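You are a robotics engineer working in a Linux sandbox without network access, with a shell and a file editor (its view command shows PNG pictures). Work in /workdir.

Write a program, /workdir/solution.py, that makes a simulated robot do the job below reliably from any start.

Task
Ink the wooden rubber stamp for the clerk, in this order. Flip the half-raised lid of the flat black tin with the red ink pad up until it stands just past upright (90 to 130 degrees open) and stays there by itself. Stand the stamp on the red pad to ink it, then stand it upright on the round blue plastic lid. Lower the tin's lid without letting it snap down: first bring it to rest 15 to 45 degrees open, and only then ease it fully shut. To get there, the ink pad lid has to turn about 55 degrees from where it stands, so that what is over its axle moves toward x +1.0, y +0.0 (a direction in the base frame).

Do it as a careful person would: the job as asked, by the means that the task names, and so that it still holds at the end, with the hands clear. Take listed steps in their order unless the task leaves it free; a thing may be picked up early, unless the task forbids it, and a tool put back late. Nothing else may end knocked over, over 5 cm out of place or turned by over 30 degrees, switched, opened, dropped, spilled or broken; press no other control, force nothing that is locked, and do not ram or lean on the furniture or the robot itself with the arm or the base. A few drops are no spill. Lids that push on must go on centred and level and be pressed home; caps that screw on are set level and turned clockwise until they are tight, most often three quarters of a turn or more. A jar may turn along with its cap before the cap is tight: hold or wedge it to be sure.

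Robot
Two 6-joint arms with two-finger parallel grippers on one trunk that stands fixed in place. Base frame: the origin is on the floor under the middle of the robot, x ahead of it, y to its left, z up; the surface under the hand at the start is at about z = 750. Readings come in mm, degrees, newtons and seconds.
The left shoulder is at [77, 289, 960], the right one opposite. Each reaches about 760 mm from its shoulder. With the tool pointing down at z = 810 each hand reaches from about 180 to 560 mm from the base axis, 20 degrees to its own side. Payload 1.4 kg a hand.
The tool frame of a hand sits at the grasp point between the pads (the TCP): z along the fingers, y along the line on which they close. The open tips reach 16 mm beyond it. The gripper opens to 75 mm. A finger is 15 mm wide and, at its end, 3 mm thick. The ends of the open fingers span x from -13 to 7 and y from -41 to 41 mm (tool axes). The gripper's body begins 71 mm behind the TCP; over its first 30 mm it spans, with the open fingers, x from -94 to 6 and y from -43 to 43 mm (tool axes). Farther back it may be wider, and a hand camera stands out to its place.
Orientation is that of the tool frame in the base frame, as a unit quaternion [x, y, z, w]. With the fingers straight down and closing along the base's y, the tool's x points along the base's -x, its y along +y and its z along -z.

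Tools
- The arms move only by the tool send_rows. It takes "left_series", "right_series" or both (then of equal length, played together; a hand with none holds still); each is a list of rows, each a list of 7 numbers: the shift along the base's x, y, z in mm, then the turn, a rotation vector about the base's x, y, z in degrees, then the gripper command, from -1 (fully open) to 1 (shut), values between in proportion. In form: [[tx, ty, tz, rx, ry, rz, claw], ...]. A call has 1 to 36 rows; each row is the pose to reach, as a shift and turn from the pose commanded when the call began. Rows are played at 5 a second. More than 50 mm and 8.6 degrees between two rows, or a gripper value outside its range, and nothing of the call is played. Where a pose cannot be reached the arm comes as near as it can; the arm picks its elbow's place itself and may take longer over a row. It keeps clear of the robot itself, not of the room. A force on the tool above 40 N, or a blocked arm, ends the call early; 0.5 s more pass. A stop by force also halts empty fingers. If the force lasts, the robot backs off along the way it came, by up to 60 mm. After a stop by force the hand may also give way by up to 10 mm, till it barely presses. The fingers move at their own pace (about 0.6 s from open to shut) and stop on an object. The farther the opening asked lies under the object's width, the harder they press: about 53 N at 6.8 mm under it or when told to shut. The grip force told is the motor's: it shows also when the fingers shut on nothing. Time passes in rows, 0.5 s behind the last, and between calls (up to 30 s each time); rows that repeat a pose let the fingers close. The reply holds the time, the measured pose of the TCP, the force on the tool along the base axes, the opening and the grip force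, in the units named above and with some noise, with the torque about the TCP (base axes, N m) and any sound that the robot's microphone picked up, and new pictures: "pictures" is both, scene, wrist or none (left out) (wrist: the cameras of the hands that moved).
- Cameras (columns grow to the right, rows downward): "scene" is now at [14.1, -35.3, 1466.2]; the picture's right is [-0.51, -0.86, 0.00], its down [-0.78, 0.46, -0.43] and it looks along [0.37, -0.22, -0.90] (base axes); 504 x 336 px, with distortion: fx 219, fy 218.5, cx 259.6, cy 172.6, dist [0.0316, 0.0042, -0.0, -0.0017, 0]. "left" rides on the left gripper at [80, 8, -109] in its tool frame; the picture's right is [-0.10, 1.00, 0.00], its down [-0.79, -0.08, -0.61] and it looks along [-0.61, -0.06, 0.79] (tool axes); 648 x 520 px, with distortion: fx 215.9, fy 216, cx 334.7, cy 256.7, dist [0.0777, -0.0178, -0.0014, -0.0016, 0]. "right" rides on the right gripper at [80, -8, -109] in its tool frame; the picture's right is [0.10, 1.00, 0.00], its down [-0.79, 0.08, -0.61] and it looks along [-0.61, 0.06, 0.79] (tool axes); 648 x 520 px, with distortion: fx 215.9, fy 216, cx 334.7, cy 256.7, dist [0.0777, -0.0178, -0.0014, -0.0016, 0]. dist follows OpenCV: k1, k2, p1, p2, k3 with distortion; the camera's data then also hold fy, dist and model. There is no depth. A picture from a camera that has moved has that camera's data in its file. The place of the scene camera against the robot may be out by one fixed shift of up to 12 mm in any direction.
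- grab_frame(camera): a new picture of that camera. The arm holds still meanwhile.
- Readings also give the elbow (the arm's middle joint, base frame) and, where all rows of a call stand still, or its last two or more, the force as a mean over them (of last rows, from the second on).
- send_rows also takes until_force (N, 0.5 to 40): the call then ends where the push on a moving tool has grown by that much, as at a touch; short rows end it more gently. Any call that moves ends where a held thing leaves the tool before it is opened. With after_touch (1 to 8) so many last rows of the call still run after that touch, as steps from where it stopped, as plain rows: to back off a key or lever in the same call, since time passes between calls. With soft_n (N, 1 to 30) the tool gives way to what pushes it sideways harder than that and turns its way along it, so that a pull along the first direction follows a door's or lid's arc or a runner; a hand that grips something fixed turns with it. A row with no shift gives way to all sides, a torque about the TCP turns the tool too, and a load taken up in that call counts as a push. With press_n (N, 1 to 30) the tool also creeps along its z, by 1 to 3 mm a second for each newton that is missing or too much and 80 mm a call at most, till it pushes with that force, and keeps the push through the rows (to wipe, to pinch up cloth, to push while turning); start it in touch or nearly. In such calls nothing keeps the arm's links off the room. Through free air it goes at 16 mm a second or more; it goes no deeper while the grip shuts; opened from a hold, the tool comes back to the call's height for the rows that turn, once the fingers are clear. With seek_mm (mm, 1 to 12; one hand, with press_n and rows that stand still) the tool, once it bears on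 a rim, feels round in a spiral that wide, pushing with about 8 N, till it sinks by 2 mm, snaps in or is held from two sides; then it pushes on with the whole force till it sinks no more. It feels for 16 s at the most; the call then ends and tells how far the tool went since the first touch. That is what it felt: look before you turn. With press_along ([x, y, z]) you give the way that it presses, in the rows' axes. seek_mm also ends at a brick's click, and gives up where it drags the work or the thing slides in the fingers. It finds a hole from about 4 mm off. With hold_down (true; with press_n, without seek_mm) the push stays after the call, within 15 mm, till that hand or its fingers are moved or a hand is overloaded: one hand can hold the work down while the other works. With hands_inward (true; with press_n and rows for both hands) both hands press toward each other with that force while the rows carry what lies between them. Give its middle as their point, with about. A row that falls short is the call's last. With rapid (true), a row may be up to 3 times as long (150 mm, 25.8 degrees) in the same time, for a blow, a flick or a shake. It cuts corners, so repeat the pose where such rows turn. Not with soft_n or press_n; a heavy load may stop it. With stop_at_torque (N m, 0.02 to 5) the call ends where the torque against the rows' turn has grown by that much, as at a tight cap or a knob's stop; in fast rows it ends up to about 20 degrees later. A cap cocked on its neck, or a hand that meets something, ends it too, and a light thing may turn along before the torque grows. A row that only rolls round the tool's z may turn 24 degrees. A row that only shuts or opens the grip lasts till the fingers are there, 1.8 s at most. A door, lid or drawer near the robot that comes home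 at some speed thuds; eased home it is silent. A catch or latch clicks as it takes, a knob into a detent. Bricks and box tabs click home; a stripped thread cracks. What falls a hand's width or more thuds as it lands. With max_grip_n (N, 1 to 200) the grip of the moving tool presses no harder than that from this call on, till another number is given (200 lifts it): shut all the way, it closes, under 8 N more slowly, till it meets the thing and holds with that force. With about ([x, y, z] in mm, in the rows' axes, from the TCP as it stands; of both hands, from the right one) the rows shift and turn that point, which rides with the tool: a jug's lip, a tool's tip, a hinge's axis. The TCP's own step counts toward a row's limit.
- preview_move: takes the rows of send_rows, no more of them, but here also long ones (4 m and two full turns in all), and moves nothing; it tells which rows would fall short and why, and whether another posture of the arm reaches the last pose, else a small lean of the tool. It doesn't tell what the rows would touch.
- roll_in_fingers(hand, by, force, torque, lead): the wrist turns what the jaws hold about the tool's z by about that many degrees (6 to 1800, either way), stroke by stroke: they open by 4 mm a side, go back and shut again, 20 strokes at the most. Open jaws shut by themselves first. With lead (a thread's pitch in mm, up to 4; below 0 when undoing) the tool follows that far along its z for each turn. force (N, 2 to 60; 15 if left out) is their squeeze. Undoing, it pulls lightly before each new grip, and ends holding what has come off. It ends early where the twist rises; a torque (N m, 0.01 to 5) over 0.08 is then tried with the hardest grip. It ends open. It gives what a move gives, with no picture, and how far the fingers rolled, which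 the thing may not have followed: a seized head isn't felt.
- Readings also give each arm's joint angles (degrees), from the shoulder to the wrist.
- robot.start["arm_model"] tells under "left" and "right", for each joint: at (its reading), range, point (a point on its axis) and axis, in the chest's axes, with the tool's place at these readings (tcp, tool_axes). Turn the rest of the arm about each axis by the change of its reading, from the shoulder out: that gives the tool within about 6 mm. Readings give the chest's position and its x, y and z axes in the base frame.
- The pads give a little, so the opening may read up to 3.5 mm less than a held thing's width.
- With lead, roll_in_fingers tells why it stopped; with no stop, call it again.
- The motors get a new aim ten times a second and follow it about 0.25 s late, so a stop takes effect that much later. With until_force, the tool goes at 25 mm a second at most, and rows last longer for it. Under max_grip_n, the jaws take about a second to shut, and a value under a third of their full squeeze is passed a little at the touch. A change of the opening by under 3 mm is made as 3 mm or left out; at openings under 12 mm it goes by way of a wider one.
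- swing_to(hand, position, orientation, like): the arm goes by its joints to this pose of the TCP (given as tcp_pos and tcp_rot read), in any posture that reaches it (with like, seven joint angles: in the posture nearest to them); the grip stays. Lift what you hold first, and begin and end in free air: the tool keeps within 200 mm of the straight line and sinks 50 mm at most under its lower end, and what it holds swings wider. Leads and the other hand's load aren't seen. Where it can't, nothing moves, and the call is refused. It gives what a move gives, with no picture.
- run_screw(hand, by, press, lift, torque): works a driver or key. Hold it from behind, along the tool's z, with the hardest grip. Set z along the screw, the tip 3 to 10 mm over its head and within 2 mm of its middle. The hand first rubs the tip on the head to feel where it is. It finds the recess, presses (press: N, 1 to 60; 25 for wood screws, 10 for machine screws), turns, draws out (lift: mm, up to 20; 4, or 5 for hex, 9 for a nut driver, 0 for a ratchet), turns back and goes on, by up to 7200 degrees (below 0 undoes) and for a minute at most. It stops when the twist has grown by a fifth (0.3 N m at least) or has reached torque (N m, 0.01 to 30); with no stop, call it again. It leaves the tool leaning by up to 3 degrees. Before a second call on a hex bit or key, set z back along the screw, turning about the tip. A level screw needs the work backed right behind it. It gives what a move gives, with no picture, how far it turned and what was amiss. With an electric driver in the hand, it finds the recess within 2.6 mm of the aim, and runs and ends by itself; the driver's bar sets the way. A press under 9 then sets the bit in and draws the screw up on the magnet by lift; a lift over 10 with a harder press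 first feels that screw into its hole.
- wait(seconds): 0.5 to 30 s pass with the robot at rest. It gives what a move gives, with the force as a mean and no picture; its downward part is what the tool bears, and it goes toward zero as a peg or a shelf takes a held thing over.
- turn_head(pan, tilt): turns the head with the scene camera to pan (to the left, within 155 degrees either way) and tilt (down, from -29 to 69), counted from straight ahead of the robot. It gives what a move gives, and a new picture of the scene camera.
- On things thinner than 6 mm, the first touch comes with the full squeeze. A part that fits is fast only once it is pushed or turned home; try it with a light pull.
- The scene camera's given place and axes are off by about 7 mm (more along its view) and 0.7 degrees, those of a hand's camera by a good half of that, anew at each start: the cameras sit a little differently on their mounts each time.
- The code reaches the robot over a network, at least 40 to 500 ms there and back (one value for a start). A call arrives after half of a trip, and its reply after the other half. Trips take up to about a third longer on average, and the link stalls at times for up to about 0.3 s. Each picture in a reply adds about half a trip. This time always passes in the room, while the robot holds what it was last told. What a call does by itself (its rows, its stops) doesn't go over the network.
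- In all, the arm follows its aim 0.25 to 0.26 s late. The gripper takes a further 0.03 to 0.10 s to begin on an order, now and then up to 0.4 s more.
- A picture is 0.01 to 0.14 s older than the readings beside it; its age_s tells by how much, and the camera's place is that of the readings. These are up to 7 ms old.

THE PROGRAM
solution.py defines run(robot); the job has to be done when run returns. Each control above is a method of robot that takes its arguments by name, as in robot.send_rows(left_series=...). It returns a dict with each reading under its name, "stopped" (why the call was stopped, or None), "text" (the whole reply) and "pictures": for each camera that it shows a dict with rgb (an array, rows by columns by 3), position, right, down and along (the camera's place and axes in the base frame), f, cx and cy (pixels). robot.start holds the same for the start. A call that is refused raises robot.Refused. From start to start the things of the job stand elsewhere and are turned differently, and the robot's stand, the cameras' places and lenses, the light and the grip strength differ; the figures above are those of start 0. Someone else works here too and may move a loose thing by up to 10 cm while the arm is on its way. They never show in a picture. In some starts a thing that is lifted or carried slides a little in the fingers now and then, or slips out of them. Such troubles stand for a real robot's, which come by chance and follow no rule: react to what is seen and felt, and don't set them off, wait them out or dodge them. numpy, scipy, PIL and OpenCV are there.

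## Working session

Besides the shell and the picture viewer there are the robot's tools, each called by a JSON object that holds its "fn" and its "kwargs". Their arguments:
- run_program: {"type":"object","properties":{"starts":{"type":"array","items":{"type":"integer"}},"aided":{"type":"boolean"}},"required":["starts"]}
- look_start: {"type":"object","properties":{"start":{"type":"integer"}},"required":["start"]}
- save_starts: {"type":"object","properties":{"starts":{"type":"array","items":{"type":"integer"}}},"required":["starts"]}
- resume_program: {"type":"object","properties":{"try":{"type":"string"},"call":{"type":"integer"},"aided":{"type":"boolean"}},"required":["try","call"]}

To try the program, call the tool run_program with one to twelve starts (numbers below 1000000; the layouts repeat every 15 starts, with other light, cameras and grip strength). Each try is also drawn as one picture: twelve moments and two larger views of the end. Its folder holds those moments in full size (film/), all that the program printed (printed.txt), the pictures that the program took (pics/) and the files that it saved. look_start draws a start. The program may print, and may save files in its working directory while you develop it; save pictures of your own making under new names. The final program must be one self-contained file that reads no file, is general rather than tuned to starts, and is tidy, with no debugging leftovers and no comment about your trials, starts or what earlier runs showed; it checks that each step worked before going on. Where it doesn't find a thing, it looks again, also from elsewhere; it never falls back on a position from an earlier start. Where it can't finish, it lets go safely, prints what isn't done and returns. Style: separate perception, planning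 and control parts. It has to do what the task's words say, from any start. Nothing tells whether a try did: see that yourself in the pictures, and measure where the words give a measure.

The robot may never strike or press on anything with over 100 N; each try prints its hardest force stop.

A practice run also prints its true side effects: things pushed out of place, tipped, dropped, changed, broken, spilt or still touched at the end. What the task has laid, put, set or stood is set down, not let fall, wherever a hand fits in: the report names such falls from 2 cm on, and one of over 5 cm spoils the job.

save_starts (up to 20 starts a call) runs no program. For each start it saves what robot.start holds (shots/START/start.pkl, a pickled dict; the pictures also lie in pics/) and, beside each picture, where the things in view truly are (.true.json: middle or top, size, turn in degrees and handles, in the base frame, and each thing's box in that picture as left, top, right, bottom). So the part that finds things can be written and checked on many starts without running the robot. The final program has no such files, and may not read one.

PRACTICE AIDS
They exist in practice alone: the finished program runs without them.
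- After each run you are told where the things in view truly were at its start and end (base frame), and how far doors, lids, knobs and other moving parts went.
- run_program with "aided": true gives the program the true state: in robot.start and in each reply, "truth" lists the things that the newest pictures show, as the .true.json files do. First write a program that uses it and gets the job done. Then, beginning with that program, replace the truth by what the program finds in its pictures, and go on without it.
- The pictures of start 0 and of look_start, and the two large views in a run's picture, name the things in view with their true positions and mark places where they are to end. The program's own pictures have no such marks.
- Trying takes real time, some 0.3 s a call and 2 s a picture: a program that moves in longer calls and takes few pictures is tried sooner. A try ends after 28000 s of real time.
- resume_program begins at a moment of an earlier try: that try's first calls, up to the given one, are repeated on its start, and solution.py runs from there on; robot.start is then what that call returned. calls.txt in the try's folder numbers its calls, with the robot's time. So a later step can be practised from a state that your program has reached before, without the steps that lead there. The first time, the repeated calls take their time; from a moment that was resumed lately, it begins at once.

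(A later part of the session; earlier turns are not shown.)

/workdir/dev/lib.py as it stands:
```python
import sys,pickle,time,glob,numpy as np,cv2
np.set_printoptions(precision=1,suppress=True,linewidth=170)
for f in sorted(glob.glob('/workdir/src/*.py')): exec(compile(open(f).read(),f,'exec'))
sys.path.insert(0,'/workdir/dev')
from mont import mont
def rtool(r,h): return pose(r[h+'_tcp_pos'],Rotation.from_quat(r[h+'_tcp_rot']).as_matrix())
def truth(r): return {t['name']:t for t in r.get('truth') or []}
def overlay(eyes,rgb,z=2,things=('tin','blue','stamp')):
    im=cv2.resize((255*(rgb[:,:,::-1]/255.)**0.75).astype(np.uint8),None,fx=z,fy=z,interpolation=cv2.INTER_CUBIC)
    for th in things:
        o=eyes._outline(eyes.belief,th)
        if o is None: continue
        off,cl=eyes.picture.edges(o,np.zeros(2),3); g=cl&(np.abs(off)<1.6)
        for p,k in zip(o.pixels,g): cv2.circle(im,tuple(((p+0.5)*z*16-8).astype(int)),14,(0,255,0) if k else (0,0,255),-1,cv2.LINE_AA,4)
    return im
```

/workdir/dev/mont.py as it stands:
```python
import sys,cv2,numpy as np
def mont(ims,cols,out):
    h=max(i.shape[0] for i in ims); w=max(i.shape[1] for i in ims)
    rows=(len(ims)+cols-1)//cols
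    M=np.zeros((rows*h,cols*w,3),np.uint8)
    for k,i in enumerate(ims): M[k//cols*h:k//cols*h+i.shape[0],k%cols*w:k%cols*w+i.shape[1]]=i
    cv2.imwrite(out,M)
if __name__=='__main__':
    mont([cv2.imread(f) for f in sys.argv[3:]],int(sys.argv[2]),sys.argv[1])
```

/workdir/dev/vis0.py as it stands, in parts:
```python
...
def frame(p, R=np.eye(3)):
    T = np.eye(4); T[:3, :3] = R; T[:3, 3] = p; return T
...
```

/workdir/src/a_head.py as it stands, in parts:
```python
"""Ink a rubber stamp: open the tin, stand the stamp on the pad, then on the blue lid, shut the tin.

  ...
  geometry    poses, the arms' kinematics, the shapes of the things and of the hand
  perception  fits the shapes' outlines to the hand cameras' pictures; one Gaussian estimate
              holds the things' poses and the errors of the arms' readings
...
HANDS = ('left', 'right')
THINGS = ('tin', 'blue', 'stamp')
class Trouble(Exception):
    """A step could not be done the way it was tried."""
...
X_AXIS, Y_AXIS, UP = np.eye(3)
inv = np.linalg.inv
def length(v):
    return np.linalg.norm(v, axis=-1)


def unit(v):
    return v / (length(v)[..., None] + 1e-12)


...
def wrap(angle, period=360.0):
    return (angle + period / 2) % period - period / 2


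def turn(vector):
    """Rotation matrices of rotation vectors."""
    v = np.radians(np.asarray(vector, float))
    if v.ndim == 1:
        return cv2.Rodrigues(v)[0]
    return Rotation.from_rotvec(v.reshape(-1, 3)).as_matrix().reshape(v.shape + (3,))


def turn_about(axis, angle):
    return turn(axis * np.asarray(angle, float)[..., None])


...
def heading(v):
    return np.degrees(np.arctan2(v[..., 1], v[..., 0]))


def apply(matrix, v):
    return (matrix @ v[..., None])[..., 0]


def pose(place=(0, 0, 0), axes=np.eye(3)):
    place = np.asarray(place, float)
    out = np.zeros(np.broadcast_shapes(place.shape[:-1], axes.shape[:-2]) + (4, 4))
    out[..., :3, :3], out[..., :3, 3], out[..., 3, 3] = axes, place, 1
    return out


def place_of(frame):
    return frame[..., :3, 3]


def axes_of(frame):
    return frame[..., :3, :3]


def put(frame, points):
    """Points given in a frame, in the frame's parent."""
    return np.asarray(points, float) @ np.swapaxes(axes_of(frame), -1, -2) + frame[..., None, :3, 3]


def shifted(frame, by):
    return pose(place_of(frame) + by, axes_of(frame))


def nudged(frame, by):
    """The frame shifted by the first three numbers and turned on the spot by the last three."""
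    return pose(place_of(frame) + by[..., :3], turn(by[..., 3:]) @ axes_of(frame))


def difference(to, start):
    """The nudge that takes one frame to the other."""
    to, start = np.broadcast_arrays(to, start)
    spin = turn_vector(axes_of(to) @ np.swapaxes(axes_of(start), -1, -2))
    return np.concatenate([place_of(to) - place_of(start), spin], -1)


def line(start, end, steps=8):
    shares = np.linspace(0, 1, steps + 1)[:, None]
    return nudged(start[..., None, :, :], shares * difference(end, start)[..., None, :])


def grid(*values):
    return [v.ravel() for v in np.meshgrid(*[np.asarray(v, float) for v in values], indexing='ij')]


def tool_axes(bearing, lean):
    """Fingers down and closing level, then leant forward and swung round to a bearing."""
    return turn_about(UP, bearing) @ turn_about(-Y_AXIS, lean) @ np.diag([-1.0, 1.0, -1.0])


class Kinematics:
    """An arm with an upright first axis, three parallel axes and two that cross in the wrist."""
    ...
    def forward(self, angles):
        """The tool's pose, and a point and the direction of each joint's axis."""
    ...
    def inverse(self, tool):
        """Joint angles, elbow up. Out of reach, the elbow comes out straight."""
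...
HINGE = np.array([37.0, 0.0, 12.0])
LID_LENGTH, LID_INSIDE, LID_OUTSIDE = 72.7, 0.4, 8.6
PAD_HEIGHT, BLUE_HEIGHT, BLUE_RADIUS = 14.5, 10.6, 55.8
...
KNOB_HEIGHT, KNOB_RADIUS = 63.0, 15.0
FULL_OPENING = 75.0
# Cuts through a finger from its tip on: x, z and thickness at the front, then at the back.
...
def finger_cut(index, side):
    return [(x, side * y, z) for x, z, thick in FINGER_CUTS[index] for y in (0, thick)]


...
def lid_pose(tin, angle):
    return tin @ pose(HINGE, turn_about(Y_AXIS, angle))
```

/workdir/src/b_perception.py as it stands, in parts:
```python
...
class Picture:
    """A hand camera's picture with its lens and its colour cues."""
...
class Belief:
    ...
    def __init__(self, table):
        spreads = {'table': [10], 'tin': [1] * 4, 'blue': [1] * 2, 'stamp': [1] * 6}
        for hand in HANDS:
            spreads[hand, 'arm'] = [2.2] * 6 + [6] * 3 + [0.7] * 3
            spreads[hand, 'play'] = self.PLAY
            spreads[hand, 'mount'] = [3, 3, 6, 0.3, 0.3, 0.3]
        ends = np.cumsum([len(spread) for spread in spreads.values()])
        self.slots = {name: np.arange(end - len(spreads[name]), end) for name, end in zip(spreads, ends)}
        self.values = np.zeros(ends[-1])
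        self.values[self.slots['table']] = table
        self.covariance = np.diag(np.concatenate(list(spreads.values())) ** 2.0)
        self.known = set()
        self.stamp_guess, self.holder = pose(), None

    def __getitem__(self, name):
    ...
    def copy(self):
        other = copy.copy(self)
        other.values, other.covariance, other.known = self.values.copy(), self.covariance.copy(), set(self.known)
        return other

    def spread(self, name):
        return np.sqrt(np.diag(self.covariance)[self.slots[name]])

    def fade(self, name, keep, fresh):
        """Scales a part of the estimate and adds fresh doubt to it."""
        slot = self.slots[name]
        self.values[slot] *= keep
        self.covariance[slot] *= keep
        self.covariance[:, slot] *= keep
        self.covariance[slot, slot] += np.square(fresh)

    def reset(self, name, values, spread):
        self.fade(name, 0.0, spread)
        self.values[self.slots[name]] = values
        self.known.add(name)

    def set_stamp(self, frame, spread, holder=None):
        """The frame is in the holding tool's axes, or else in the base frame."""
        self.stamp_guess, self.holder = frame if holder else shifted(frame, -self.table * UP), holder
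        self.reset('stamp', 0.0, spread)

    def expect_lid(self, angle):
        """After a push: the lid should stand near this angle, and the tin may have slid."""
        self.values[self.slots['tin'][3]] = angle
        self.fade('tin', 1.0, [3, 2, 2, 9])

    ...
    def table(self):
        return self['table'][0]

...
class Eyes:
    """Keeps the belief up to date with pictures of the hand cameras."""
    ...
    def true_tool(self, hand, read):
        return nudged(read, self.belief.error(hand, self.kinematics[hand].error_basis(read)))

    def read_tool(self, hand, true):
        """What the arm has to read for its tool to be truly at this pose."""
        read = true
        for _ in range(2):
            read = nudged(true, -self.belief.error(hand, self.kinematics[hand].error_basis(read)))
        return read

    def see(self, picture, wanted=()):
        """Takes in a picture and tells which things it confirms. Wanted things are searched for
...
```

```bash
cd /workdir && cat > src/c_planning.py <<'EOF'
# ======================================================================================
# Planning
# ======================================================================================

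Push = namedtuple('Push', 'hand axes raising')
Grasp = namedtuple('Grasp', 'hand axes opening site')
Site = namedtuple('Site', 'name point yaw penalty')

CAMERA = np.array([80.0, 0.0, -109.0])
GRIP_POINT = np.array([-3.0, 0.0, 0.0])


def finger_points(opening, steps=(10, 6, 2)):
    """Points along the fingers' edges, in the tool's frame."""
    points = []
    for side in (1, -1):
        for index, count in enumerate(steps):
            near, far = np.array(finger_cut(index, side)), np.array(finger_cut(index + 1, side))
            points += [near + k / count * (far - near) + side * opening / 2 * Y_AXIS for k in range(count)]
    return np.concatenate(points)


def hand_balls(opening, held=None):
    """The hand and the stamp that it holds as balls: x, y, z, radius in the tool's frame."""
    points = finger_points(opening, (4, 3, 2))
    if held is not None:
        points = np.r_[points, put(held, np.stack(grid((-32, -16, 0, 16, 32), (-13, 13), (-63, -44)), -1))]
    body = [(x, y, -88, 22) for x in (-76, -44, -12) for y in (-42, 0, 42)]
    body += [(-44, 0, -130, 36), (-44, 0, -175, 38), (-44, 0, -225, 48), (-44, 0, -275, 48)]
    body += [(40, 0, -115, 24), (*CAMERA, 34)]
    return np.r_[np.c_[points, np.zeros(len(points))], body]


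def box_gap(points, frame, low, high):
    local = (points - place_of(frame)) @ axes_of(frame)
    beyond = np.maximum(np.subtract(low, local), local - high)
    return length(np.maximum(beyond, 0)) + np.minimum(beyond.max(-1), 0)


def drum_gap(points, frame, radius, low, high):
    local = (points - place_of(frame)) @ axes_of(frame)
    beyond = np.stack([length(local[..., :2]) - radius, np.maximum(low - local[..., 2], local[..., 2] - high)], -1)
    return length(np.maximum(beyond, 0)) + np.minimum(beyond.max(-1), 0)


def gaps(belief, points, skip=()):
    """How far points are from the table and from what is on it.

    Away from the things of the job the desk is taken to be cluttered."""
    found, area = {'table': points[..., 2] - belief.table}, []
    if 'tin' in belief.known:
        found['tin'] = box_gap(points, belief.tin, (-37, -55, 0), (38, 55, PAD_HEIGHT))
        found['lid'] = box_gap(points, lid_pose(belief.tin, belief.lid_angle),
                               (-LID_LENGTH, -55, LID_INSIDE), (0, 55, LID_OUTSIDE))
        area.append(place_of(belief.tin))
    if 'blue' in belief.known:
        found['blue'] = drum_gap(points, belief.blue, BLUE_RADIUS, 0, BLUE_HEIGHT)
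        area.append(place_of(belief.blue))
    if 'stamp' in belief.known and not belief.holder:
        found['block'] = box_gap(points, belief.stamp, (-32, -13, -KNOB_HEIGHT), (32, 13, -43))
        found['handle'] = drum_gap(points, belief.stamp, KNOB_RADIUS, -43, KNOB_RADIUS)
        area.append(place_of(belief.stamp))
    found['clutter'] = found['table'] - 95
    if area:
        outwards = apply(turn_about(UP, np.arange(0, 360, 30)), X_AXIS).T
        bounds = (np.r_[area, np.array(area) - 150 * X_AXIS] @ outwards).max(0)
        found['clutter'] = np.maximum(found['clutter'], 115 - (points @ outwards - bounds).max(-1))
    return np.min([gap for name, gap in found.items() if name not in skip], 0)


class Planner:
    """Chooses poses and paths of a hand's tool, as it truly has to stand."""

    LEAST_ROOM, LEAST_GAP = 3.0, 3.5
    MOST_TWIST = 35.0
    CARRY_HEIGHT = 17.0

    def __init__(self, eyes):
        self.eyes, self.kinematics = eyes, eyes.kinematics

    @property
    def belief(self):
        return self.eyes.belief

    def room(self, hand, tools):
        return self.kinematics[hand].room(self.kinematics[hand].inverse(self.eyes.read_tool(hand, tools)))

    def gap(self, tools, balls, skip=()):
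        return (gaps(self.belief, put(tools, balls[:, :3]), skip) - balls[:, 3]).min(-1)

    def cost(self, hand, paths, balls, skip=()):
        """Per path: grows towards joint limits and obstacles, and is endless at them."""
        room = self.room(hand, paths).min(-1)
        gap = np.zeros(room.shape)
        reached = room > self.LEAST_ROOM
        if reached.any():
            gap[reached] = self.gap(paths[reached], balls, skip).min(-1)
        fine = reached & (gap > self.LEAST_GAP)
        return np.where(fine, 60 / np.clip(room, 1, 25) + 120 / np.clip(gap, 1, 30), np.inf)

    def bearing(self, hand, point):
        return heading(point - self.kinematics[hand].points[0])

    # Free moves and views

    def rest(self, hand):
        """Drawn in beside the work, high over the table."""
        base = self.kinematics[hand].points[0]
        return pose((base[0] + 190, base[1] + 40 * np.sign(base[1]), self.belief.table + 250), tool_axes(0, 0))

    def route(self, hand, start, end, opening):
        """A path by the joints, over the lowest arch that keeps clear."""
        arm, balls, ends = self.kinematics[hand], hand_balls(opening), np.array([start, end])
        limits = np.c_[arm.limits[:, 0] + 2, arm.limits[:, 1] - 2]
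        limits[2, 0] = 20
        best = None
        for lift in (0, 30, 60, 100, 150):
            tops = shifted(ends, np.maximum(place_of(ends)[:, 2].min() + lift - place_of(ends)[:, 2], lift / 2)[:, None] * UP)
            stops = np.clip(arm.inverse(self.eyes.read_tool(hand, np.array([start, *tops, end]))), *limits.T)
            angles = np.concatenate([np.linspace(a, b, count) for a, b, count in zip(stops, stops[1:], (5, 24, 5))])
            path = self.eyes.true_tool(hand, arm.forward(angles)[0])
            path[0], path[-1] = start, end
            gap = self.gap(path, balls)
            wanted = np.min([gap[i] + 0.25 * length(place_of(path) - place_of(path[i])) for i in (0, -1)], 0)
            lack = (np.minimum(wanted, 35) - gap).max()
            if best is None or lack < best[0]:
                best = lack, path
            if lack < 2:
                break
        return best[1]

    def view(self, point, hands, used=()):
        """A hand and a pose that show a point from above, away from the poses used before."""
        swing, lean, far = grid(range(-45, 46, 15), range(0, 46, 15), (200, 240, 290, 350))
        sight, options = apply(turn_about(Y_AXIS, -18), UP), []
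        for hand in hands:
            axes = tool_axes(self.bearing(hand, point) + swing, lean)
            tools = pose(point - apply(axes, CAMERA + far[:, None] * sight), axes)
            cost = self.cost(hand, tools[:, None], hand_balls(FULL_OPENING)) + far / 40 + abs(lean - 10) / 15 + abs(swing) / 30
            cost += length(point - self.kinematics[hand].points[0]) / 100
            cost[(place_of(tools)[:, 2] < self.belief.table + 130) | (place_of(tools)[:, 0] < 190)] = np.inf
            for other in used:
                cost += 20 * (length(put(tools, [CAMERA]) - put(other, [CAMERA]))[:, 0] < 90)
            options.append((cost.min(), hand, tools[cost.argmin()]))
        cost, hand, tool = min(options, key=lambda option: option[0])
        return (hand, tool) if np.isfinite(cost) else None

    def lookouts(self, near=None):
        """Points spread over the table within reach, the nearest to a place first."""
        points = np.stack(grid((330, 480, 620), range(-300, 301, 150), [self.belief.table]), -1)
        return points[np.argsort(length(points - (points.mean(0) if near is None else near)))]

    # The lid

    def touching(self, axes, angles, raising):
        """Poses in the tin's frame at which the shut fingers hold the lid at these angles.

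        The back of the fingers raises the lid by its edge; their tips lower it by its top."""
        spot, radius = ((-16.0, 0, 2.5), LID_LENGTH) if raising else ((5.0, 0, 14.5), 58.0)
        axes, fingers = axes[..., None, :, :], finger_points(0, (12, 8))
        arc = angles + np.zeros(axes.shape[:-2])
        for _ in range(4):
            tools = pose(HINGE + apply(turn_about(Y_AXIS, arc), -radius * X_AXIS) - apply(axes, np.array(spot)), axes)
            x, _, z = np.moveaxis(put(tools, fingers) - HINGE, -1, 0)
            reach = np.hypot(x, z)
            face = np.where(reach < LID_LENGTH - 3, LID_OUTSIDE - 1.5, LID_INSIDE) if raising else LID_OUTSIDE
            forced = np.degrees(np.arctan2(z, -x) - np.arcsin(face / reach))
            forced = np.where(reach < LID_LENGTH + 1, forced, np.nan)
            arc = arc + angles - (np.nanmax if raising else np.nanmin)(forced, -1)
        return tools

    def stroke(self, axes, start, end, raising, steps=16):
        """The path of a push: over the lid, beside it, along its arc, beside it again, over it."""
        arc = self.touching(axes, np.linspace(start, end, steps), raising)
        sides = []
        for angle, tool in ((start, arc[..., 0, :, :]), (end, arc[..., -1, :, :])):
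            beside = shifted(tool, -22 * X_AXIS if raising else 17 * apply(turn_about(Y_AXIS, angle), UP))
            sides.append(np.stack([beside, shifted(beside, (-15, 0, 45) if raising else (0, 0, 38))], -3))
        return self.belief.tin @ np.concatenate([sides[0][..., ::-1, :, :], arc, sides[1]], -3)

    def push(self, end):
        """The hand and its axes in the tin's frame for turning the lid to an angle."""
        start = self.belief.lid_angle
        raising = end > start
        leans, liked = (range(35, 66, 5), 45) if raising else (range(0, 51, 5), 12)
        bearing, lean = grid(range(-50, 51, 10), leans)
        axes = tool_axes(bearing, lean)
        paths = self.stroke(axes, start, end, raising, 5)
        costs = {hand: self.cost(hand, paths, hand_balls(0), ('lid', 'tin')) + abs(lean - liked) / 5
                 + (bearing / 18) ** 2 + length(place_of(self.belief.tin) - self.kinematics[hand].points[0]) / 100
                 for hand in HANDS}
        hand = min(HANDS, key=lambda hand: costs[hand].min())
        if not np.isfinite(costs[hand].min()):
            raise Trouble('no hand gets at the lid')
        return Push(hand, axes[costs[hand].argmin()], raising)

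    # The stamp

    def site(self, name):
        """Where the stamp is to stand on the tin's pad or on the blue lid, and its heading there."""
        if name == 'tin':
            return Site(name, place_of(self.belief.tin) + PAD_HEIGHT * UP, self.belief['tin'][2] + 90, 0.0)
        return Site(name, place_of(self.belief.blue) + BLUE_HEIGHT * UP, None, 0.0)

    def halts(self, goal):
        """Free spots on the table between the things, for changing the grasp on the way to a goal."""
        corners = np.array([place_of(self.belief.tin), place_of(self.belief.blue)])
        points = corners.mean(0) + np.stack(grid(*[range(-80, 81, 40)] * 2, [0]), -1)
        points = points[gaps(self.belief, points + 10 * UP, ('table', 'block', 'handle')) > 45]
        return [Site('table', point, goal.yaw, 40 + length(point - goal.point) / 20) for point in points]

    def twist_cost(self, site, yaw):
        """For a stamp that isn't lengthwise on the pad; far off, it has to be stood anew."""
        twist = 0 * yaw if site.yaw is None else abs(wrap(yaw - site.yaw, 180))
        return (twist / 9) ** 2 * (twist < self.MOST_TWIST - 5) + (25 + twist / 3) * (twist >= self.MOST_TWIST - 5)

    @staticmethod
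    def approach(tools):
        """Straight paths down onto these poses of a grasp."""
        return line(shifted(tools, 70 * unit(UP - axes_of(tools)[..., 2])), tools, 3)

    def grasp(self, goal):
        """A grasp of the standing stamp's knob with which it can be stood on the goal, or nearer to it."""
        bearings, leans = np.arange(-110, 111, 10.0), np.arange(0, 66, 5.0)
        axes = tool_axes(*np.meshgrid(bearings, leans, indexing='ij'))
        turns = (bearings - bearings[:, None])[..., None]
        yaw, best = heading(axes_of(self.belief.stamp)[:, 0]), (np.inf, None)

        def costs(hand, knob, opening, skip):
            tools = pose(knob - apply(axes, GRIP_POINT), axes)
            paths = np.concatenate([self.approach(tools), shifted(tools, 32 * UP)[..., None, :, :]], -3)
            aside = abs(wrap(bearings - self.bearing(hand, knob)))[:, None]
            return self.cost(hand, paths, hand_balls(opening), skip) + abs(leans - 20) / 15 + aside / 30

        for sites in ([goal], self.halts(goal)):
            for hand in HANDS:
                for opening, penalty in ((56, 0), (43, 4)):
                    picks = costs(hand, place_of(self.belief.stamp), opening, ['handle']) + penalty
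                    for site in sites if picks.min() < best[0] else []:
                        places = costs(hand, site.point + KNOB_HEIGHT * UP, opening, ['handle', 'block'])
                        total = picks[:, None] + places + self.twist_cost(site, yaw + turns) + abs(turns) / 60 + site.penalty
                        first, _, lean = np.unravel_index(total.argmin(), total.shape)
                        if total.min() < best[0]:
                            best = total.min(), Grasp(hand, axes[first, lean], opening, site)
            if best[1]:
                return best[1]
        raise Trouble('no hand gets at the stamp')

    def gripping(self, grasp):
        return pose(place_of(self.belief.stamp) - grasp.axes @ GRIP_POINT, grasp.axes)

    def standing(self, site, axes):
        """Poses of the holding tool with the stamp upright on a site, with the least tilt from these axes."""
        up = apply(axes, axes_of(self.belief.stamp)[:, 2])
        axes = turn(unit(np.cross(up, UP)) * np.degrees(np.arccos(np.clip(up[..., 2:], -1, 1)))) @ axes
        return pose(site.point + KNOB_HEIGHT * UP - apply(axes, place_of(self.belief.stamp)), axes)

    def placement(self, hand, tool, site, opening):
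        """The axes of the tool for standing the held stamp on a site."""
        turns = np.arange(-150, 151, 5.0)
        tools = self.standing(site, turn_about(UP, turns) @ axes_of(tool))
        paths = np.concatenate([self.approach(tools), shifted(tools, 22 * UP)[:, None]], 1)
        cost = self.cost(hand, paths, hand_balls(opening)) + abs(turns) / 60
        cost += self.twist_cost(site, heading(axes_of(tools @ self.belief.stamp)[..., 0]))
        cost += abs(wrap(heading(axes_of(tools)[..., 1]) - 90 - self.bearing(hand, site.point))) / 30
        if not np.isfinite(cost.min()):
            raise Trouble('the hand cannot stand the stamp there')
        return axes_of(tools[cost.argmin()])

    def hovering(self, tool):
        """The holding tool at the height for carrying the stamp."""
        sole = put(tool @ self.belief.stamp, np.stack(grid((-32, 32), (-13, 13), [-KNOB_HEIGHT]), -1))
        return shifted(tool, (self.belief.table + PAD_HEIGHT + self.CARRY_HEIGHT - sole[:, 2].min()) * UP)

    def carry(self, hand, start, end):
        """A short path for the held stamp, round the lid rather than over it."""
        along, across = grid((0.25, 0.5, 0.75), range(-150, 151, 25))
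        step = difference(end, start)
        vias = nudged(start, along[:, None] * step + across[:, None] * np.r_[unit(np.cross(UP, step[:3])), 0, 0, 0])
        balls = hand_balls(2 * KNOB_RADIUS, self.belief.stamp)
        for lift in (0, 80):
            stops = [start, *(shifted(stop, lift * UP) for stop in (start, vias, end)), end]
            legs = [line(*np.broadcast_arrays(a, b, vias)[:2], steps) for a, b, steps in zip(stops, stops[1:], (2, 10, 10, 2))]
            paths = np.concatenate(legs, 1)
            cost = self.cost(hand, paths, balls) + length(np.diff(place_of(paths), axis=1)).sum(1) / 40
            cost += 60 / np.clip(self.gap(paths[:, 5:-5], balls, ('table', 'tin', 'blue')).min(1), 1, 40) * 3
            if np.isfinite(cost.min()):
                return paths[cost.argmin()]
        raise Trouble('no clear way for the stamp')


EOF
cat > src/d_control.py <<'EOF'
# ======================================================================================
# Control
# ======================================================================================

# Paces: mm and degrees per row.
BRISK, CAREFUL, SLOW, CREEP = (28.0, 6.0), (13.0, 4.0), (4.0, 1.5), (1.8, 1.0)


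def read_pose(reading, hand):
    return pose(reading[hand + '_tcp_pos'], Rotation.from_quat(reading[hand + '_tcp_rot']).as_matrix())


class Arm:
    """Moves one hand. Its soft joints trail their command, so the command is tracked apart from the reading."""

    MOST_ROWS = 36

    def __init__(self, robot, hand, eyes):
        self.robot, self.hand, self.eyes = robot, hand, eyes
        self._note(robot.start)
        self.aim, self.sag = self.read, np.zeros(6)
        self.claw = self._claw(self.opening)

    @property
    def tool(self):
        """Where the tool truly is."""
        return self.eyes.true_tool(self.hand, self.read)

    def follow(self, path, pace):
        """Goes through poses, starting and ending gently."""
        aims = np.concatenate([[self.aim], nudged(self.eyes.read_tool(self.hand, np.asarray(path)), self.sag)])
        steps = difference(aims[1:], aims[:-1])
        passed = np.r_[0, np.cumsum(np.maximum(length(steps[:, :3]) / pace[0], length(steps[:, 3:]) / pace[1]) + 1e-6)]
        speeds = np.ones(int(passed[-1]) + 4)
        speeds[[0, 1, -2, -1]] = 0.3, 0.7, 0.6, 0.25
        marks = np.interp(np.cumsum(speeds) / speeds.sum() * passed[-1], passed, np.arange(len(passed)))
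        leg = np.minimum(marks.astype(int), len(steps) - 1)
        self._play(nudged(aims[leg], (marks - leg)[:, None] * steps[leg]))

    def settle(self, target, within=1.5, rounds=6):
        """Adds what is missing to the command until the tool is at the target."""
        wanted = self.eyes.read_tool(self.hand, target)
        for _ in range(rounds):
            miss = difference(wanted, self.read)
            if length(miss[:3]) < within and length(miss[3:]) < 0.8 * within:
                break
            if length(difference(self.aim, self.read)[:3]) > 28 or length(miss[:3]) > 25:
                raise Trouble('the hand is held back')
            self._play(nudged(self.aim, np.array([[0.5], [1.0]]) * np.clip(miss, -8, 8) * (1, 1, 1, 0.8, 0.8, 0.8)))
        self.sag += 0.35 * (difference(self.aim, self.read) - self.sag)

    def go(self, target, pace, within=1.5):
        self.follow([target], pace)
        self.settle(target, within)

    def press(self, force, rows=6):
        """Creeps straight down until the tool bears on something with that force."""
        before = self.read
        self._play(np.array([self.aim] * rows), press_n=force, press_along=[0, 0, -1])
        self.aim = shifted(self.aim, place_of(self.read) - place_of(before))

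    def grip(self, opening):
        self.claw = self._claw(opening)
        self._play(np.array([self.aim] * 3))

    def pause(self, seconds):
        self._note(self.robot.wait(seconds=seconds))

    def picture(self):
        return Picture(self.robot.grab_frame(camera=self.hand)['pictures'][self.hand], self.hand, self.opening)

    @staticmethod
    def _claw(opening):
        return float(np.clip(1 - 2 * opening / FULL_OPENING, -1, 1))

    def _note(self, reading):
        self.read, self.opening = read_pose(reading, self.hand), reading[self.hand + '_grip_width']

    def _play(self, aims, **options):
        for part in np.array_split(aims, -(-len(aims) // self.MOST_ROWS)):
            rows = np.c_[difference(part, self.aim), np.full(len(part), self.claw)]
            try:
                reply = self.robot.send_rows(**{self.hand + '_series': rows.tolist()}, pictures='none', **options)
            except self.robot.Refused as refusal:
                raise Trouble(f'a move was refused: {refusal}') from refusal
            self._note(reply)
            self.aim = nudged(self.read, self.sag) if reply['stopped'] else part[-1]
            if reply['stopped']:
                raise Trouble(f"a move was stopped: {reply['stopped']}")


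EOF
cat > src/e_job.py <<'EOF'
# ======================================================================================
# The job
# ======================================================================================

NAMES = {'tin': 'tin', 'blue': 'blue lid', 'stamp': 'stamp'}


class Job:
    """The steps of the task. Each is tried until a picture shows that it is done."""

    TRIES = 6

    def __init__(self, robot):
        start = robot.start
        reads = {hand: read_pose(start, hand) for hand in HANDS}
        self.eyes = Eyes(start, {hand: Kinematics(start, hand) for hand in HANDS}, reads, TABLE_HEIGHT)
        self.plan = Planner(self.eyes)
        self.arms = {hand: Arm(robot, hand, self.eyes) for hand in HANDS}
        self.arm = None
        self.way_out = None
        for hand in HANDS:
            self.eyes.see(Picture(start['pictures'][hand], hand, self.arms[hand].opening), self.unknown())

    @property
    def belief(self):
        return self.eyes.belief

    def run(self):
        steps = [('find the tin, the stamp and the blue lid', self.survey),
                 ('open the lid', lambda: self.set_lid(106, 96, 122)),
                 ('stand the stamp on the pad', lambda: self.stand_stamp('tin')),
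                 ('stand the stamp on the blue lid', lambda: self.stand_stamp('blue')),
                 ('lower the lid part way', lambda: self.set_lid(30, 20, 40)),
                 ('shut the lid', self.shut_lid)]
        for index, (_, step) in enumerate(steps):
            if not self.attempt(step):
                print('Not done:', '; '.join(name for name, _ in steps[index:]))
                break
        else:
            print('Done.')
        self.attempt(self.clear_hands)

    def attempt(self, step):
        """Repeats a step until it tells that its aim is reached, getting free after any trouble."""
        for _ in range(self.TRIES):
            try:
                if step():
                    return True
            except Trouble as trouble:
                print('Trouble:', trouble)
                self.get_free()
        return False

    # Moving about

    def use(self, hand):
        """Makes this the working hand; the other one is drawn in."""
        if self.arm is not self.arms[hand]:
            self.arm = self.arms['left' if hand == 'right' else 'right']
            self.travel(self.plan.rest(self.arm.hand))
            self.arm = self.arms[hand]

    def travel(self, target):
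        self.arm.follow(self.plan.route(self.arm.hand, self.arm.tool, target, self.arm.opening), BRISK)

    def get_free(self):
        pass

    def clear_hands(self):
        for self.arm in self.arms.values():
            self.travel(self.plan.rest(self.arm.hand))
        return True

    # Looking

    def unknown(self):
        return set(THINGS) - self.belief.known

    def place(self, thing):
        return place_of(getattr(self.belief, thing))

    def look(self, *wanted):
        return self.eyes.see(self.arm.picture(), self.unknown() | set(wanted))

    def inspect(self, thing):
        """Sees a thing from above: where it is believed to be, else all over the table."""
        known, used = thing in self.belief.known, []
        points = [self.place(thing)] * 3 + list(self.plan.lookouts(self.place(thing))) if known else self.plan.lookouts()
        for point in points:
            view = self.plan.view(point, HANDS, used)
            if view:
                used.append(view[1])
                self.use(view[0])
                self.travel(view[1])
                if thing in self.look(thing):
                    return
        raise Trouble(f'the {NAMES[thing]} is nowhere to be seen')

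    def confirm(self, thing):
        if thing not in self.look(thing):
            self.inspect(thing)

    def still_there(self, thing):
        """Looks again, and tells whether a thing is where it was."""
        before = self.place(thing)
        if thing not in self.look(thing):
            raise Trouble(f'the {NAMES[thing]} is out of sight')
        return length(self.place(thing) - before) < 15

    def survey(self):
        for thing in ('stamp', 'blue', 'tin'):
            if thing != 'blue' or thing not in self.belief.known:
                self.inspect(thing)
        return True

    # The lid

    def set_lid(self, angle, lowest, highest):
        """Brings the lid to rest, by itself, between two angles."""
        if not lowest < self.belief.lid_angle < highest:
            self.turn_lid(angle)
        self.arm.pause(1.5)
        self.confirm('tin')
        return lowest < self.belief.lid_angle < highest

    def shut_lid(self):
        self.turn_lid(0)
        self.confirm('tin')
        return self.belief.lid_angle < 3

    def turn_lid(self, angle):
        for _ in range(self.TRIES):
            push = self.plan.push(angle)
            self.use(push.hand)
            self.arm.grip(0)
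            self.travel(self.plan.stroke(push.axes, self.belief.lid_angle, angle, push.raising)[0])
            if self.still_there('tin'):
                break
        path = self.plan.stroke(push.axes, self.belief.lid_angle, angle, push.raising)
        self.arm.settle(path[0], 3)
        self.arm.go(path[1], CAREFUL, 2)
        if not self.still_there('tin'):
            raise Trouble('the tin has been moved')
        path = self.plan.stroke(push.axes, self.belief.lid_angle, angle, push.raising)
        self.arm.settle(path[1], 2)
        try:
            self.arm.follow(path[2:-2], SLOW if angle else CREEP)
            if angle:
                self.arm.settle(path[-3], 3, 3)
            else:
                self.arm.press(4)
        finally:
            self.belief.expect_lid(angle)
        self.arm.follow(path[-2:], CAREFUL)

    # The stamp

    def stands_on(self, site):
        """Whether the stamp stands upright, with its whole sole on the site."""
        stamp = self.belief.stamp
        sole = put(stamp, np.stack(grid((-30, 30), (-11.5, 11.5), [-KNOB_HEIGHT]), -1))
        if abs(sole[:, 2] - site.point[2]).max() > 4:
            return False
        if site.name == 'tin':
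            return (abs(put(inv(self.belief.tin), sole)[:, :2]) < (30, 49)).all()
        return (length(sole - site.point) < BLUE_RADIUS - 8).all()

    def stand_stamp(self, name):
        if not self.stands_on(self.plan.site(name)):
            grasp = self.pick_stamp(name)
            self.put_stamp(grasp)
        self.arm.pause(1.0)
        self.confirm('stamp')
        return self.stands_on(self.plan.site(name))

    def pick_stamp(self, goal):
        for _ in range(self.TRIES):
            grasp = self.plan.grasp(self.plan.site(goal))
            self.use(grasp.hand)
            self.arm.grip(grasp.opening)
            self.travel(self.plan.approach(self.plan.gripping(grasp))[0])
            if self.still_there('stamp'):
                break
        path = self.plan.approach(self.plan.gripping(grasp))
        self.arm.settle(path[0], 3)
        self.arm.follow(path[1:], CAREFUL)
        self.arm.settle(path[-1], 2.5)
        if not self.still_there('stamp'):
            raise Trouble('the stamp has been moved')
        self.arm.settle(self.plan.gripping(grasp))
        self.arm.grip(0)
        self.arm.pause(0.5)
        if not self.holds_stamp():
            raise Trouble('the fingers missed the knob')
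        held = inv(self.arm.tool) @ self.belief.stamp
        self.belief.set_stamp(shifted(held, -place_of(held)[1] * Y_AXIS), (1.5, 0.5, 1.5, 1.5, 2, 2), self.arm.hand)
        self.arm.go(self.plan.hovering(self.arm.tool), SLOW, 3)
        self.check_hold()
        return grasp

    def holds_stamp(self):
        return abs(self.arm.opening - 2 * KNOB_RADIUS) < 8

    def check_hold(self, *wanted):
        """Sees how the stamp sits in the fingers now."""
        self.belief.fade('stamp', 1.0, (2, 0.3, 2, 1.5, 4, 2))
        seen = self.look(*wanted)
        if not self.holds_stamp() or 'stamp' not in seen:
            raise Trouble('the stamp is not where it was in the fingers')
        return seen

    def put_stamp(self, grasp):
        site = grasp.site
        for _ in range(self.TRIES):
            site = self.plan.site(site.name) if site.name in THINGS else site
            axes = self.plan.placement(self.arm.hand, self.arm.tool, site, grasp.opening)
            above = self.plan.hovering(self.plan.standing(site, axes))
            self.arm.follow(self.plan.carry(self.arm.hand, self.arm.tool, above), CAREFUL)
            self.arm.settle(above, 3)
            seen = self.check_hold(site.name)
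            if site.name not in THINGS or site.name in seen and length(self.plan.site(site.name).point - site.point) < 12:
                break
        site = self.plan.site(site.name) if site.name in THINGS else site
        target = self.plan.standing(site, axes)
        self.arm.go(shifted(target, 6 * UP), SLOW)
        self.arm.press(2)
        stamp = self.arm.tool @ self.belief.stamp
        self.arm.grip(grasp.opening)
        self.belief.set_stamp(pose((*place_of(stamp)[:2], site.point[2] + KNOB_HEIGHT), turn(heading(axes_of(stamp)[:, 0]) * UP)),
                              (3, 3, 1.5, 1, 1, 4))
        self.arm.follow(self.plan.approach(self.arm.tool)[::-1], CAREFUL)


def run(robot):
    Job(robot).run()
EOF
sed -i 's/^FULL_OPENING = 75.0/FULL_OPENING = 75.0\nTABLE_HEIGHT = 750.0/' src/a_head.py
cat > dev/debug.py <<'EOF'


# ---------------- development logging ----------------
import pickle as _pickle, time as _time, traceback as _tb, sys as _sys
np.set_printoptions(precision=1, suppress=True, linewidth=200)
_LOG = open('trace.txt', 'w'); _CALLS = []; _N = [0]
def _p(*a):
    print(*a, file=_LOG, flush=True)
_print = print
def print(*a, **k):
    _print(*a, **k)
    if 'file' not in k: _print('>>', *a, file=_LOG, flush=True)
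class _Spy:
    def __init__(s, robot): s._r = robot; s.start = robot.start; s.Refused = robot.Refused; s.truth = None; s.last = robot.start
    def __getattr__(s, name):
        f = getattr(s._r, name)
        def call(**kw):
            r = f(**kw); _N[0] += 1
            _CALLS.append((name, kw, r))
            if 'left_tcp_pos' in r: s.last = r
            if r.get('truth'): s.truth = {t['name']: t for t in r['truth']}
            odd = [l for l in r['text'].split('\n') if not l.startswith(('time_s', 'left', 'right', 'chest', 'head'))]
            if name != 'grab_frame' and odd: _p('   !!', _N[0], name, odd)
            return r
        return call
def _wrap(cls, name, after):
    f = getattr(cls, name)
    def g(self, *a, **k):
        t0 = _time.process_time()
        out = f(self, *a, **k); after(self, a, out, _time.process_time() - t0); return out
    setattr(cls, name, g)
def _bl(axes):
    z = axes[:, 2]; return f'b{heading(axes[:, 1]) - 90:.0f} l{np.degrees(np.arccos(-z[2])):.0f}'
def _arm(tag):
    def after(s, a, out, dt):
        r = s.robot.last; tgt = None
        if tag == 'follow': tgt = np.asarray(a[0])[-1]
        if tag == 'settle': tgt = a[0]
        _p(f'[{_N[0]}] {r["time_s"]:.0f}s', s.hand, tag, place_of(s.tool), _bl(axes_of(s.tool)), '' if tgt is None else f'miss {difference(tgt, s.tool)}',
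           'lag', difference(s.aim, s.read)[:3], 'F', r[s.hand + '_ft_force'], 'w', s.opening)
    return after
for _n in ('follow', 'settle', 'press', 'grip'): _wrap(Arm, _n, _arm(_n))
_FITS = []; _SPY = []
_wrap(Eyes, '_take', lambda s, a, out, dt: _FITS.append('-' if a[0] is None else f'{a[0].share:.2f}/{a[0].count}/{a[0].surprise:.0f}' + ('' if out else 'X')))
_SEES = []
def _see(s, a, out, dt):
    b = s.belief; st = b.stamp; T = _SPY[0].truth if _SPY else None
    _SEES.append((_N[0], s.picture.hand, s.picture.opening, b.copy()))
    w = s.true_tool(s.picture.hand, s.read) @ st if b.holder == s.picture.hand else st
    _p(f'[{_N[0]}] SEE {s.picture.hand} {dt:.1f}s', sorted(out), _FITS, 'tab', round(b.table, 1), 'tin', b['tin'], f'+-{b.spread("tin")[3]:.1f}', 'blue', b['blue'], 'stamp', b.holder, place_of(w),
       f'yaw {heading(w[:3, 0]):.0f} tilt {np.degrees(np.arccos(min(1, w[2, 2]))):.1f}', place_of(st) if b.holder else '')
    _FITS.clear()
    if T: _p('        TRUE', {k[:9]: (v.get('now') if 'lid' in k and 'ink' in k else (v['centre'], v.get('yaw'), v.get('tilt'))) for k, v in T.items() if k in ('ink pad', 'ink pad lid', 'tub lid', 'rubber stamp')})
_wrap(Eyes, 'see', _see)
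_wrap(Planner, 'push', lambda s, a, out, dt: _p(f'PUSH {dt:.1f}s', a, out.hand, _bl(out.axes)))
_wrap(Planner, 'grasp', lambda s, a, out, dt: _p(f'GRASP {dt:.1f}s', out.hand, _bl(out.axes), out.opening, out.site.name))
def run(robot):
    spy = _Spy(robot); _SPY.append(spy)
    try:
        Job(spy).run()
    except Exception:
        print(_tb.format_exc())
    finally:
        _pickle.dump((robot.start, _CALLS, [(n, h, o, b.__dict__) for n, h, o, b in _SEES]), open('log.pkl', 'wb'))
EOF
cat > build.sh <<'EOF'
#!/bin/sh
cd /workdir
if [ "$1" = final ]; then cat src/*.py > solution.py; else cat src/*.py dev/debug.py $1 > solution.py; fi
python -m py_compile solution.py && wc -l solution.py
EOF
chmod +x build.sh; tail -c 200 src/a_head.py | cat -A | tail -4; tail -c 100 src/b_perception.py | cat -A | tail -4; ./build.sh
```

```text
def lid_pose(tin, angle):$
    return tin @ pose(HINGE, turn_about(Y_AXIS, angle))$
$
$
                guesses[-1].set_stamp(frame, (40, 40, 1.0, 0.3, 0.3, 25))$
        return guesses$
$
$
1405 solution.py
```

```bash
cd /workdir && cat > dev/t3.py <<'EOF'
exec(open('/workdir/dev/lib.py').read())
import json
def bl(axes): return f'b{wrap(heading(axes[:, 1]) - 90):.0f} l{np.degrees(np.arccos(min(1,-axes[2,2]))):.0f}'
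def layout(s):
    T={}
    for f in glob.glob(f'shots/{s}/pics/*.true.json'):
        for t in json.load(open(f))['things']: T[t['name']]=t
    return T
def setup(s,move=None):
    st=pickle.load(open(f'shots/{s}/start.pkl','rb')); T=layout(s)
    eyes=Eyes(st,{h:Kinematics(st,h) for h in HANDS},{h:rtool(st,h) for h in HANDS},750); b=eyes.belief
    b.reset('tin',(*T['ink pad']['centre'][:2],0,55),1); b.reset('blue',T['tub lid']['centre'][:2],1)
    if 'rubber stamp' not in T: return None
    b.set_stamp(pose((*T['rubber stamp']['centre'][:2],750+63),turn(T['rubber stamp']['yaw']*UP)),1)
    return Planner(eyes)
def dry(P):
    b=P.belief; out=[]
    def push(a):
        p=P.push(a); path=P.stroke(p.axes,b.lid_angle,a,p.raising)
        out.append(f'lid{a} {p.hand[0]} {bl(p.axes)} r{P.room(p.hand,path).min():.0f} g{P.gap(path,hand_balls(0),("lid","tin")).min():.0f}'); b.values[b.slots['tin'][3]]=a
    def move(name):
        for k in range(4):
            g=P.grasp(P.site(name)); t=P.gripping(g); gp=P.gap(P.approach(t),hand_balls(g.opening),['handle']).min(); r=P.room(g.hand,t)
            b.set_stamp(inv(t)@b.stamp,1,g.hand); t=P.hovering(t)
            ax=P.placement(g.hand,t,g.site,g.opening); e=P.standing(g.site,ax); path=P.carry(g.hand,t,P.hovering(e))
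            s=e@b.stamp; tw=wrap(heading(s[:3,0])-b['tin'][2]-90,180)
            out.append(f'{g.site.name} {g.hand[0]} {bl(g.axes)} o{g.opening} r{r:.0f} g{gp:.0f} -> {bl(ax)} tw{tw:.0f} r{P.room(g.hand,path).min():.0f} g{P.gap(path[5:-5],hand_balls(30,b.stamp),("table","tin","blue")).min():.0f} z{place_of(path)[:,2].max()-place_of(t)[2]:.0f}')
            b.set_stamp(s,1)
            if g.site.name==name and (name=='blue' or abs(tw)<40): return
        raise Trouble('loop')
    try: push(106); move('tin'); move('blue'); push(30); push(0)
    except Trouble as e: out.append('TROUBLE '+str(e))
    return out
if __name__=='__main__':
  for s in range(15):
    P=setup(s)
    if P is None: print(s,'no stamp'); continue
    t0=time.time(); b=P.belief; print(s,b['tin'][:2],place_of(b.stamp)[:2],round(heading(b.stamp[:3,0])),' | '.join(dry(P)),f'{time.time()-t0:.1f}s')
EOF
python dev/t3.py
```

```text
0 [420.  50.] [ 574. -168.] -83 lid106 l b0 l45 r48 g47 | TROUBLE no clear way for the stamp 0.5s
1 [420. 150.] [516. -66.] 51 lid106 l b0 l45 r31 g47 | TROUBLE no clear way for the stamp 0.6s
2 [470. 150.] [644. -21.] 98 lid106 l b0 l45 r41 g47 | TROUBLE no clear way for the stamp 0.5s
3 [420. 100.] [460. -16.] 158 lid106 l b0 l45 r39 g47 | tin l b-20 l20 o56 r27 g28 -> b-85 l20 tw3 r26 g33 z0 | blue l b-20 l20 o56 r45 g26 -> b-55 l20 tw-32 r30 g40 z0 | lid30 l b0 l30 r36 g4 | lid0 l b0 l10 r35 g21 1.3s
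4 [520.  50.] [ 625. -200.] -24 lid106 l b0 l45 r35 g47 | TROUBLE no clear way for the stamp 0.3s
5 [520. 150.] [611.  83.] 110 lid106 l b0 l45 r43 g47 | TROUBLE no clear way for the stamp 0.4s
6 [470. 100.] [586. -43.] -138 lid106 l b0 l45 r46 g47 | TROUBLE no clear way for the stamp 0.5s
7 [470.  50.] [ 599. -131.] 155 lid106 l b0 l45 r42 g47 | TROUBLE no clear way for the stamp 0.5s
8 [420. 100.] [522. -55.] 35 lid106 l b0 l45 r39 g47 | TROUBLE no clear way for the stamp 0.5s
9 [470. 150.] [562.  66.] -101 lid106 l b0 l45 r41 g47 | TROUBLE no clear way for the stamp 0.4s
10 [420. 100.] [553. -89.] -113 lid106 l b0 l45 r39 g47 | TROUBLE no clear way for the stamp 0.5s
11 [520.  50.] [643. -62.] -43 lid106 l b0 l45 r35 g47 | TROUBLE no clear way for the stamp 0.4s
12 [470.  50.] [ 564. -101.] -119 lid106 l b0 l45 r42 g47 | TROUBLE no clear way for the stamp 0.5s
13 [470. 150.] [610.  62.] -160 lid106 l b0 l45 r41 g47 | TROUBLE no clear way for the stamp 0.5s
14 [520. 150.] [673.   4.] -83 lid106 l b0 l45 r43 g47 | TROUBLE no clear way for the stamp 0.4s
```

```bash
cd /workdir && python - <<'EOF'
p='src/c_planning.py'; s=open(p).read()
s=s.replace('''    found, area = {'table': points[..., 2] - belief.table}, []
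''','''    found, area = {'table': points[..., 2] - belief.table}, list(belief.picked_at)
''')
s=s.replace('''        area.append(place_of(belief.tin))
''','''        area += list(put(belief.tin, [(-150, 0, 0), (80, 0, 0)]))
''')
open(p,'w').write(s)
p='src/b_perception.py'; s=open(p).read()
s=s.replace('''        self.stamp_guess, self.holder = pose(), None
''','''        self.stamp_guess, self.holder, self.picked_at = pose(), None, ()
''')
s=s.replace('''        self.stamp_guess, self.holder = frame if holder else''','''        if holder and not self.holder:
            self.picked_at += (place_of(self.stamp),)
        self.stamp_guess, self.holder = frame if holder else''')
open(p,'w').write(s)
EOF
python dev/t3.py
```

```text
0 [420.  50.] [ 574. -168.] -83 lid106 l b0 l45 r48 g47 | tin r b20 l20 o56 r23 g26 -> b15 l20 tw2 r20 g32 z0 | blue r b30 l20 o56 r29 g26 -> b30 l20 tw2 r28 g38 z0 | lid30 l b0 l20 r21 g47 | lid0 l b0 l10 r30 g21 1.2s
1 [420. 150.] [516. -66.] 51 lid106 l b0 l45 r31 g47 | tin l b-40 l35 o56 r25 g26 -> b-5 l35 tw-4 r24 g34 z0 | blue l b-20 l20 o56 r48 g26 -> b-50 l20 tw-34 r37 g39 z0 | lid30 l b0 l15 r27 g47 | lid0 l b0 l10 r38 g21 1.2s
2 [470. 150.] [644. -21.] 98 lid106 l b0 l45 r41 g47 | tin r b30 l50 o56 r24 g26 -> b20 l50 tw-2 r23 g33 z0 | blue l b-20 l20 o56 r41 g26 -> b-45 l20 tw-27 r31 g40 z0 | lid30 l b0 l20 r20 g47 | lid0 l b0 l10 r30 g21 1.0s
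3 [420. 100.] [460. -16.] 158 lid106 l b0 l45 r39 g47 | tin l b-20 l20 o56 r27 g28 -> b-85 l20 tw3 r26 g33 z0 | blue l b-20 l20 o56 r45 g26 -> b-55 l20 tw-32 r30 g40 z0 | lid30 l b0 l15 r23 g47 | lid0 l b0 l10 r35 g21 1.2s
4 [520.  50.] [ 625. -200.] -24 lid106 l b0 l45 r35 g47 | tin r b-30 l40 o56 r25 g30 -> b80 l40 tw-4 r21 g32 z0 | blue r b30 l35 o56 r26 g26 -> b20 l35 tw-14 r25 g41 z0 | lid30 l b0 l40 r18 g28 | lid0 l b0 l20 r18 g21 0.8s
5 [520. 150.] [611.  83.] 110 lid106 l b0 l45 r43 g47 | TROUBLE no clear way for the stamp 0.4s
6 [470. 100.] [586. -43.] -138 lid106 l b0 l45 r46 g47 | tin r b10 l35 o56 r24 g28 -> b55 l35 tw-3 r22 g39 z0 | blue l b-20 l20 o56 r38 g26 -> b-50 l20 tw-33 r22 g40 z0 | lid30 l b0 l25 r21 g46 | lid0 l b0 l10 r25 g21 1.1s
7 [470.  50.] [ 599. -131.] 155 lid106 l b0 l45 r42 g47 | tin r b-20 l35 o56 r24 g30 -> b90 l35 tw-5 r23 g29 z0 | blue r b40 l25 o56 r25 g26 -> b25 l25 tw-20 r24 g40 z0 | lid30 l b0 l30 r20 g44 | lid0 l b0 l15 r24 g21 1.1s
8 [420. 100.] [522. -55.] 35 lid106 l b0 l45 r39 g47 | tin r b0 l25 o56 r28 g27 -> b50 l25 tw-5 r24 g36 z0 | blue l b-20 l20 o56 r45 g26 -> b-55 l20 tw-40 r30 g38 z0 | lid30 l b0 l15 r23 g47 | lid0 l b0 l10 r35 g21 1.2s
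9 [470. 150.] [562.  66.] -101 lid106 l b0 l45 r41 g47 | tin l b-30 l25 o56 r22 g22 -> b-20 l25 tw-1 r20 g14 z0 | blue l b-20 l20 o56 r41 g26 -> b-45 l20 tw-26 r31 g41 z0 | lid30 l b0 l20 r20 g47 | lid0 l b0 l10 r30 g21 1.0s
10 [420. 100.] [553. -89.] -113 lid106 l b0 l45 r39 g47 | tin r b20 l25 o56 r27 g26 -> b40 l25 tw-3 r24 g32 z0 | blue l b-20 l20 o56 r45 g26 -> b-55 l20 tw-38 r30 g39 z0 | lid30 l b0 l15 r23 g47 | lid0 l b0 l10 r35 g21 1.2s
11 [520.  50.] [643. -62.] -43 lid106 l b0 l45 r35 g47 | tin r b40 l45 o56 r22 g26 -> b-5 l45 tw2 r20 g27 z0 | blue r b30 l35 o56 r26 g26 -> b20 l35 tw-8 r25 g39 z0 | lid30 l b0 l40 r17 g28 | lid0 l b0 l20 r18 g21 0.9s
12 [470.  50.] [ 564. -101.] -119 lid106 l b0 l45 r42 g47 | tin r b10 l25 o56 r25 g26 -> b40 l25 tw1 r23 g38 z0 | blue r b40 l25 o56 r25 g26 -> b25 l25 tw-14 r24 g40 z0 | lid30 l b0 l30 r20 g44 | lid0 l b0 l15 r24 g21 1.1s
13 [470. 150.] [610.  62.] -160 lid106 l b0 l45 r41 g47 | tin l b0 l40 o56 r24 g28 -> b60 l40 tw-10 r20 g31 z0 | blue l b-20 l20 o56 r41 g26 -> b-45 l20 tw-35 r31 g36 z0 | lid30 l b0 l20 r20 g47 | lid0 l b0 l10 r30 g21 1.1s
14 [520. 150.] [673.   4.] -83 lid106 l b0 l45 r43 g47 | tin r b30 l55 o56 r18 g24 -> b25 l55 tw2 r17 g33 z0 | blue l b-20 l20 o56 r33 g26 -> b-40 l20 tw-18 r22 g40 z0 | lid30 l b0 l30 r18 g44 | lid0 l b0 l15 r24 g21 1.0s
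```

```bash
cd /workdir && cat > /tmp/d.py <<'EOF'
__name__='x'
exec(open('/workdir/dev/t3.py').read())
P=setup(5); b=P.belief; b.values[b.slots['tin'][3]]=106
g=P.grasp(P.site('tin')); t=P.gripping(g); print(g.hand,bl(g.axes),g.opening,g.site, P.room(g.hand,t))
b.set_stamp(inv(t)@b.stamp,1,g.hand); t=P.hovering(t); balls=hand_balls(30,b.stamp)
print(P.gap(t,balls),P.room(g.hand,t))
ax=P.placement(g.hand,t,g.site,g.opening); e=P.hovering(P.standing(g.site,ax)); print(bl(ax),P.gap(e,balls))
EOF
python /tmp/d.py
```

```text
left b-20 l30 56 Site(name='tin', point=array([520. , 150. , 764.5]), yaw=np.float64(90.0), penalty=0.0) 16.626617895488437
10.432648975003103 14.059775036550874
b-25 l30 17.0
```

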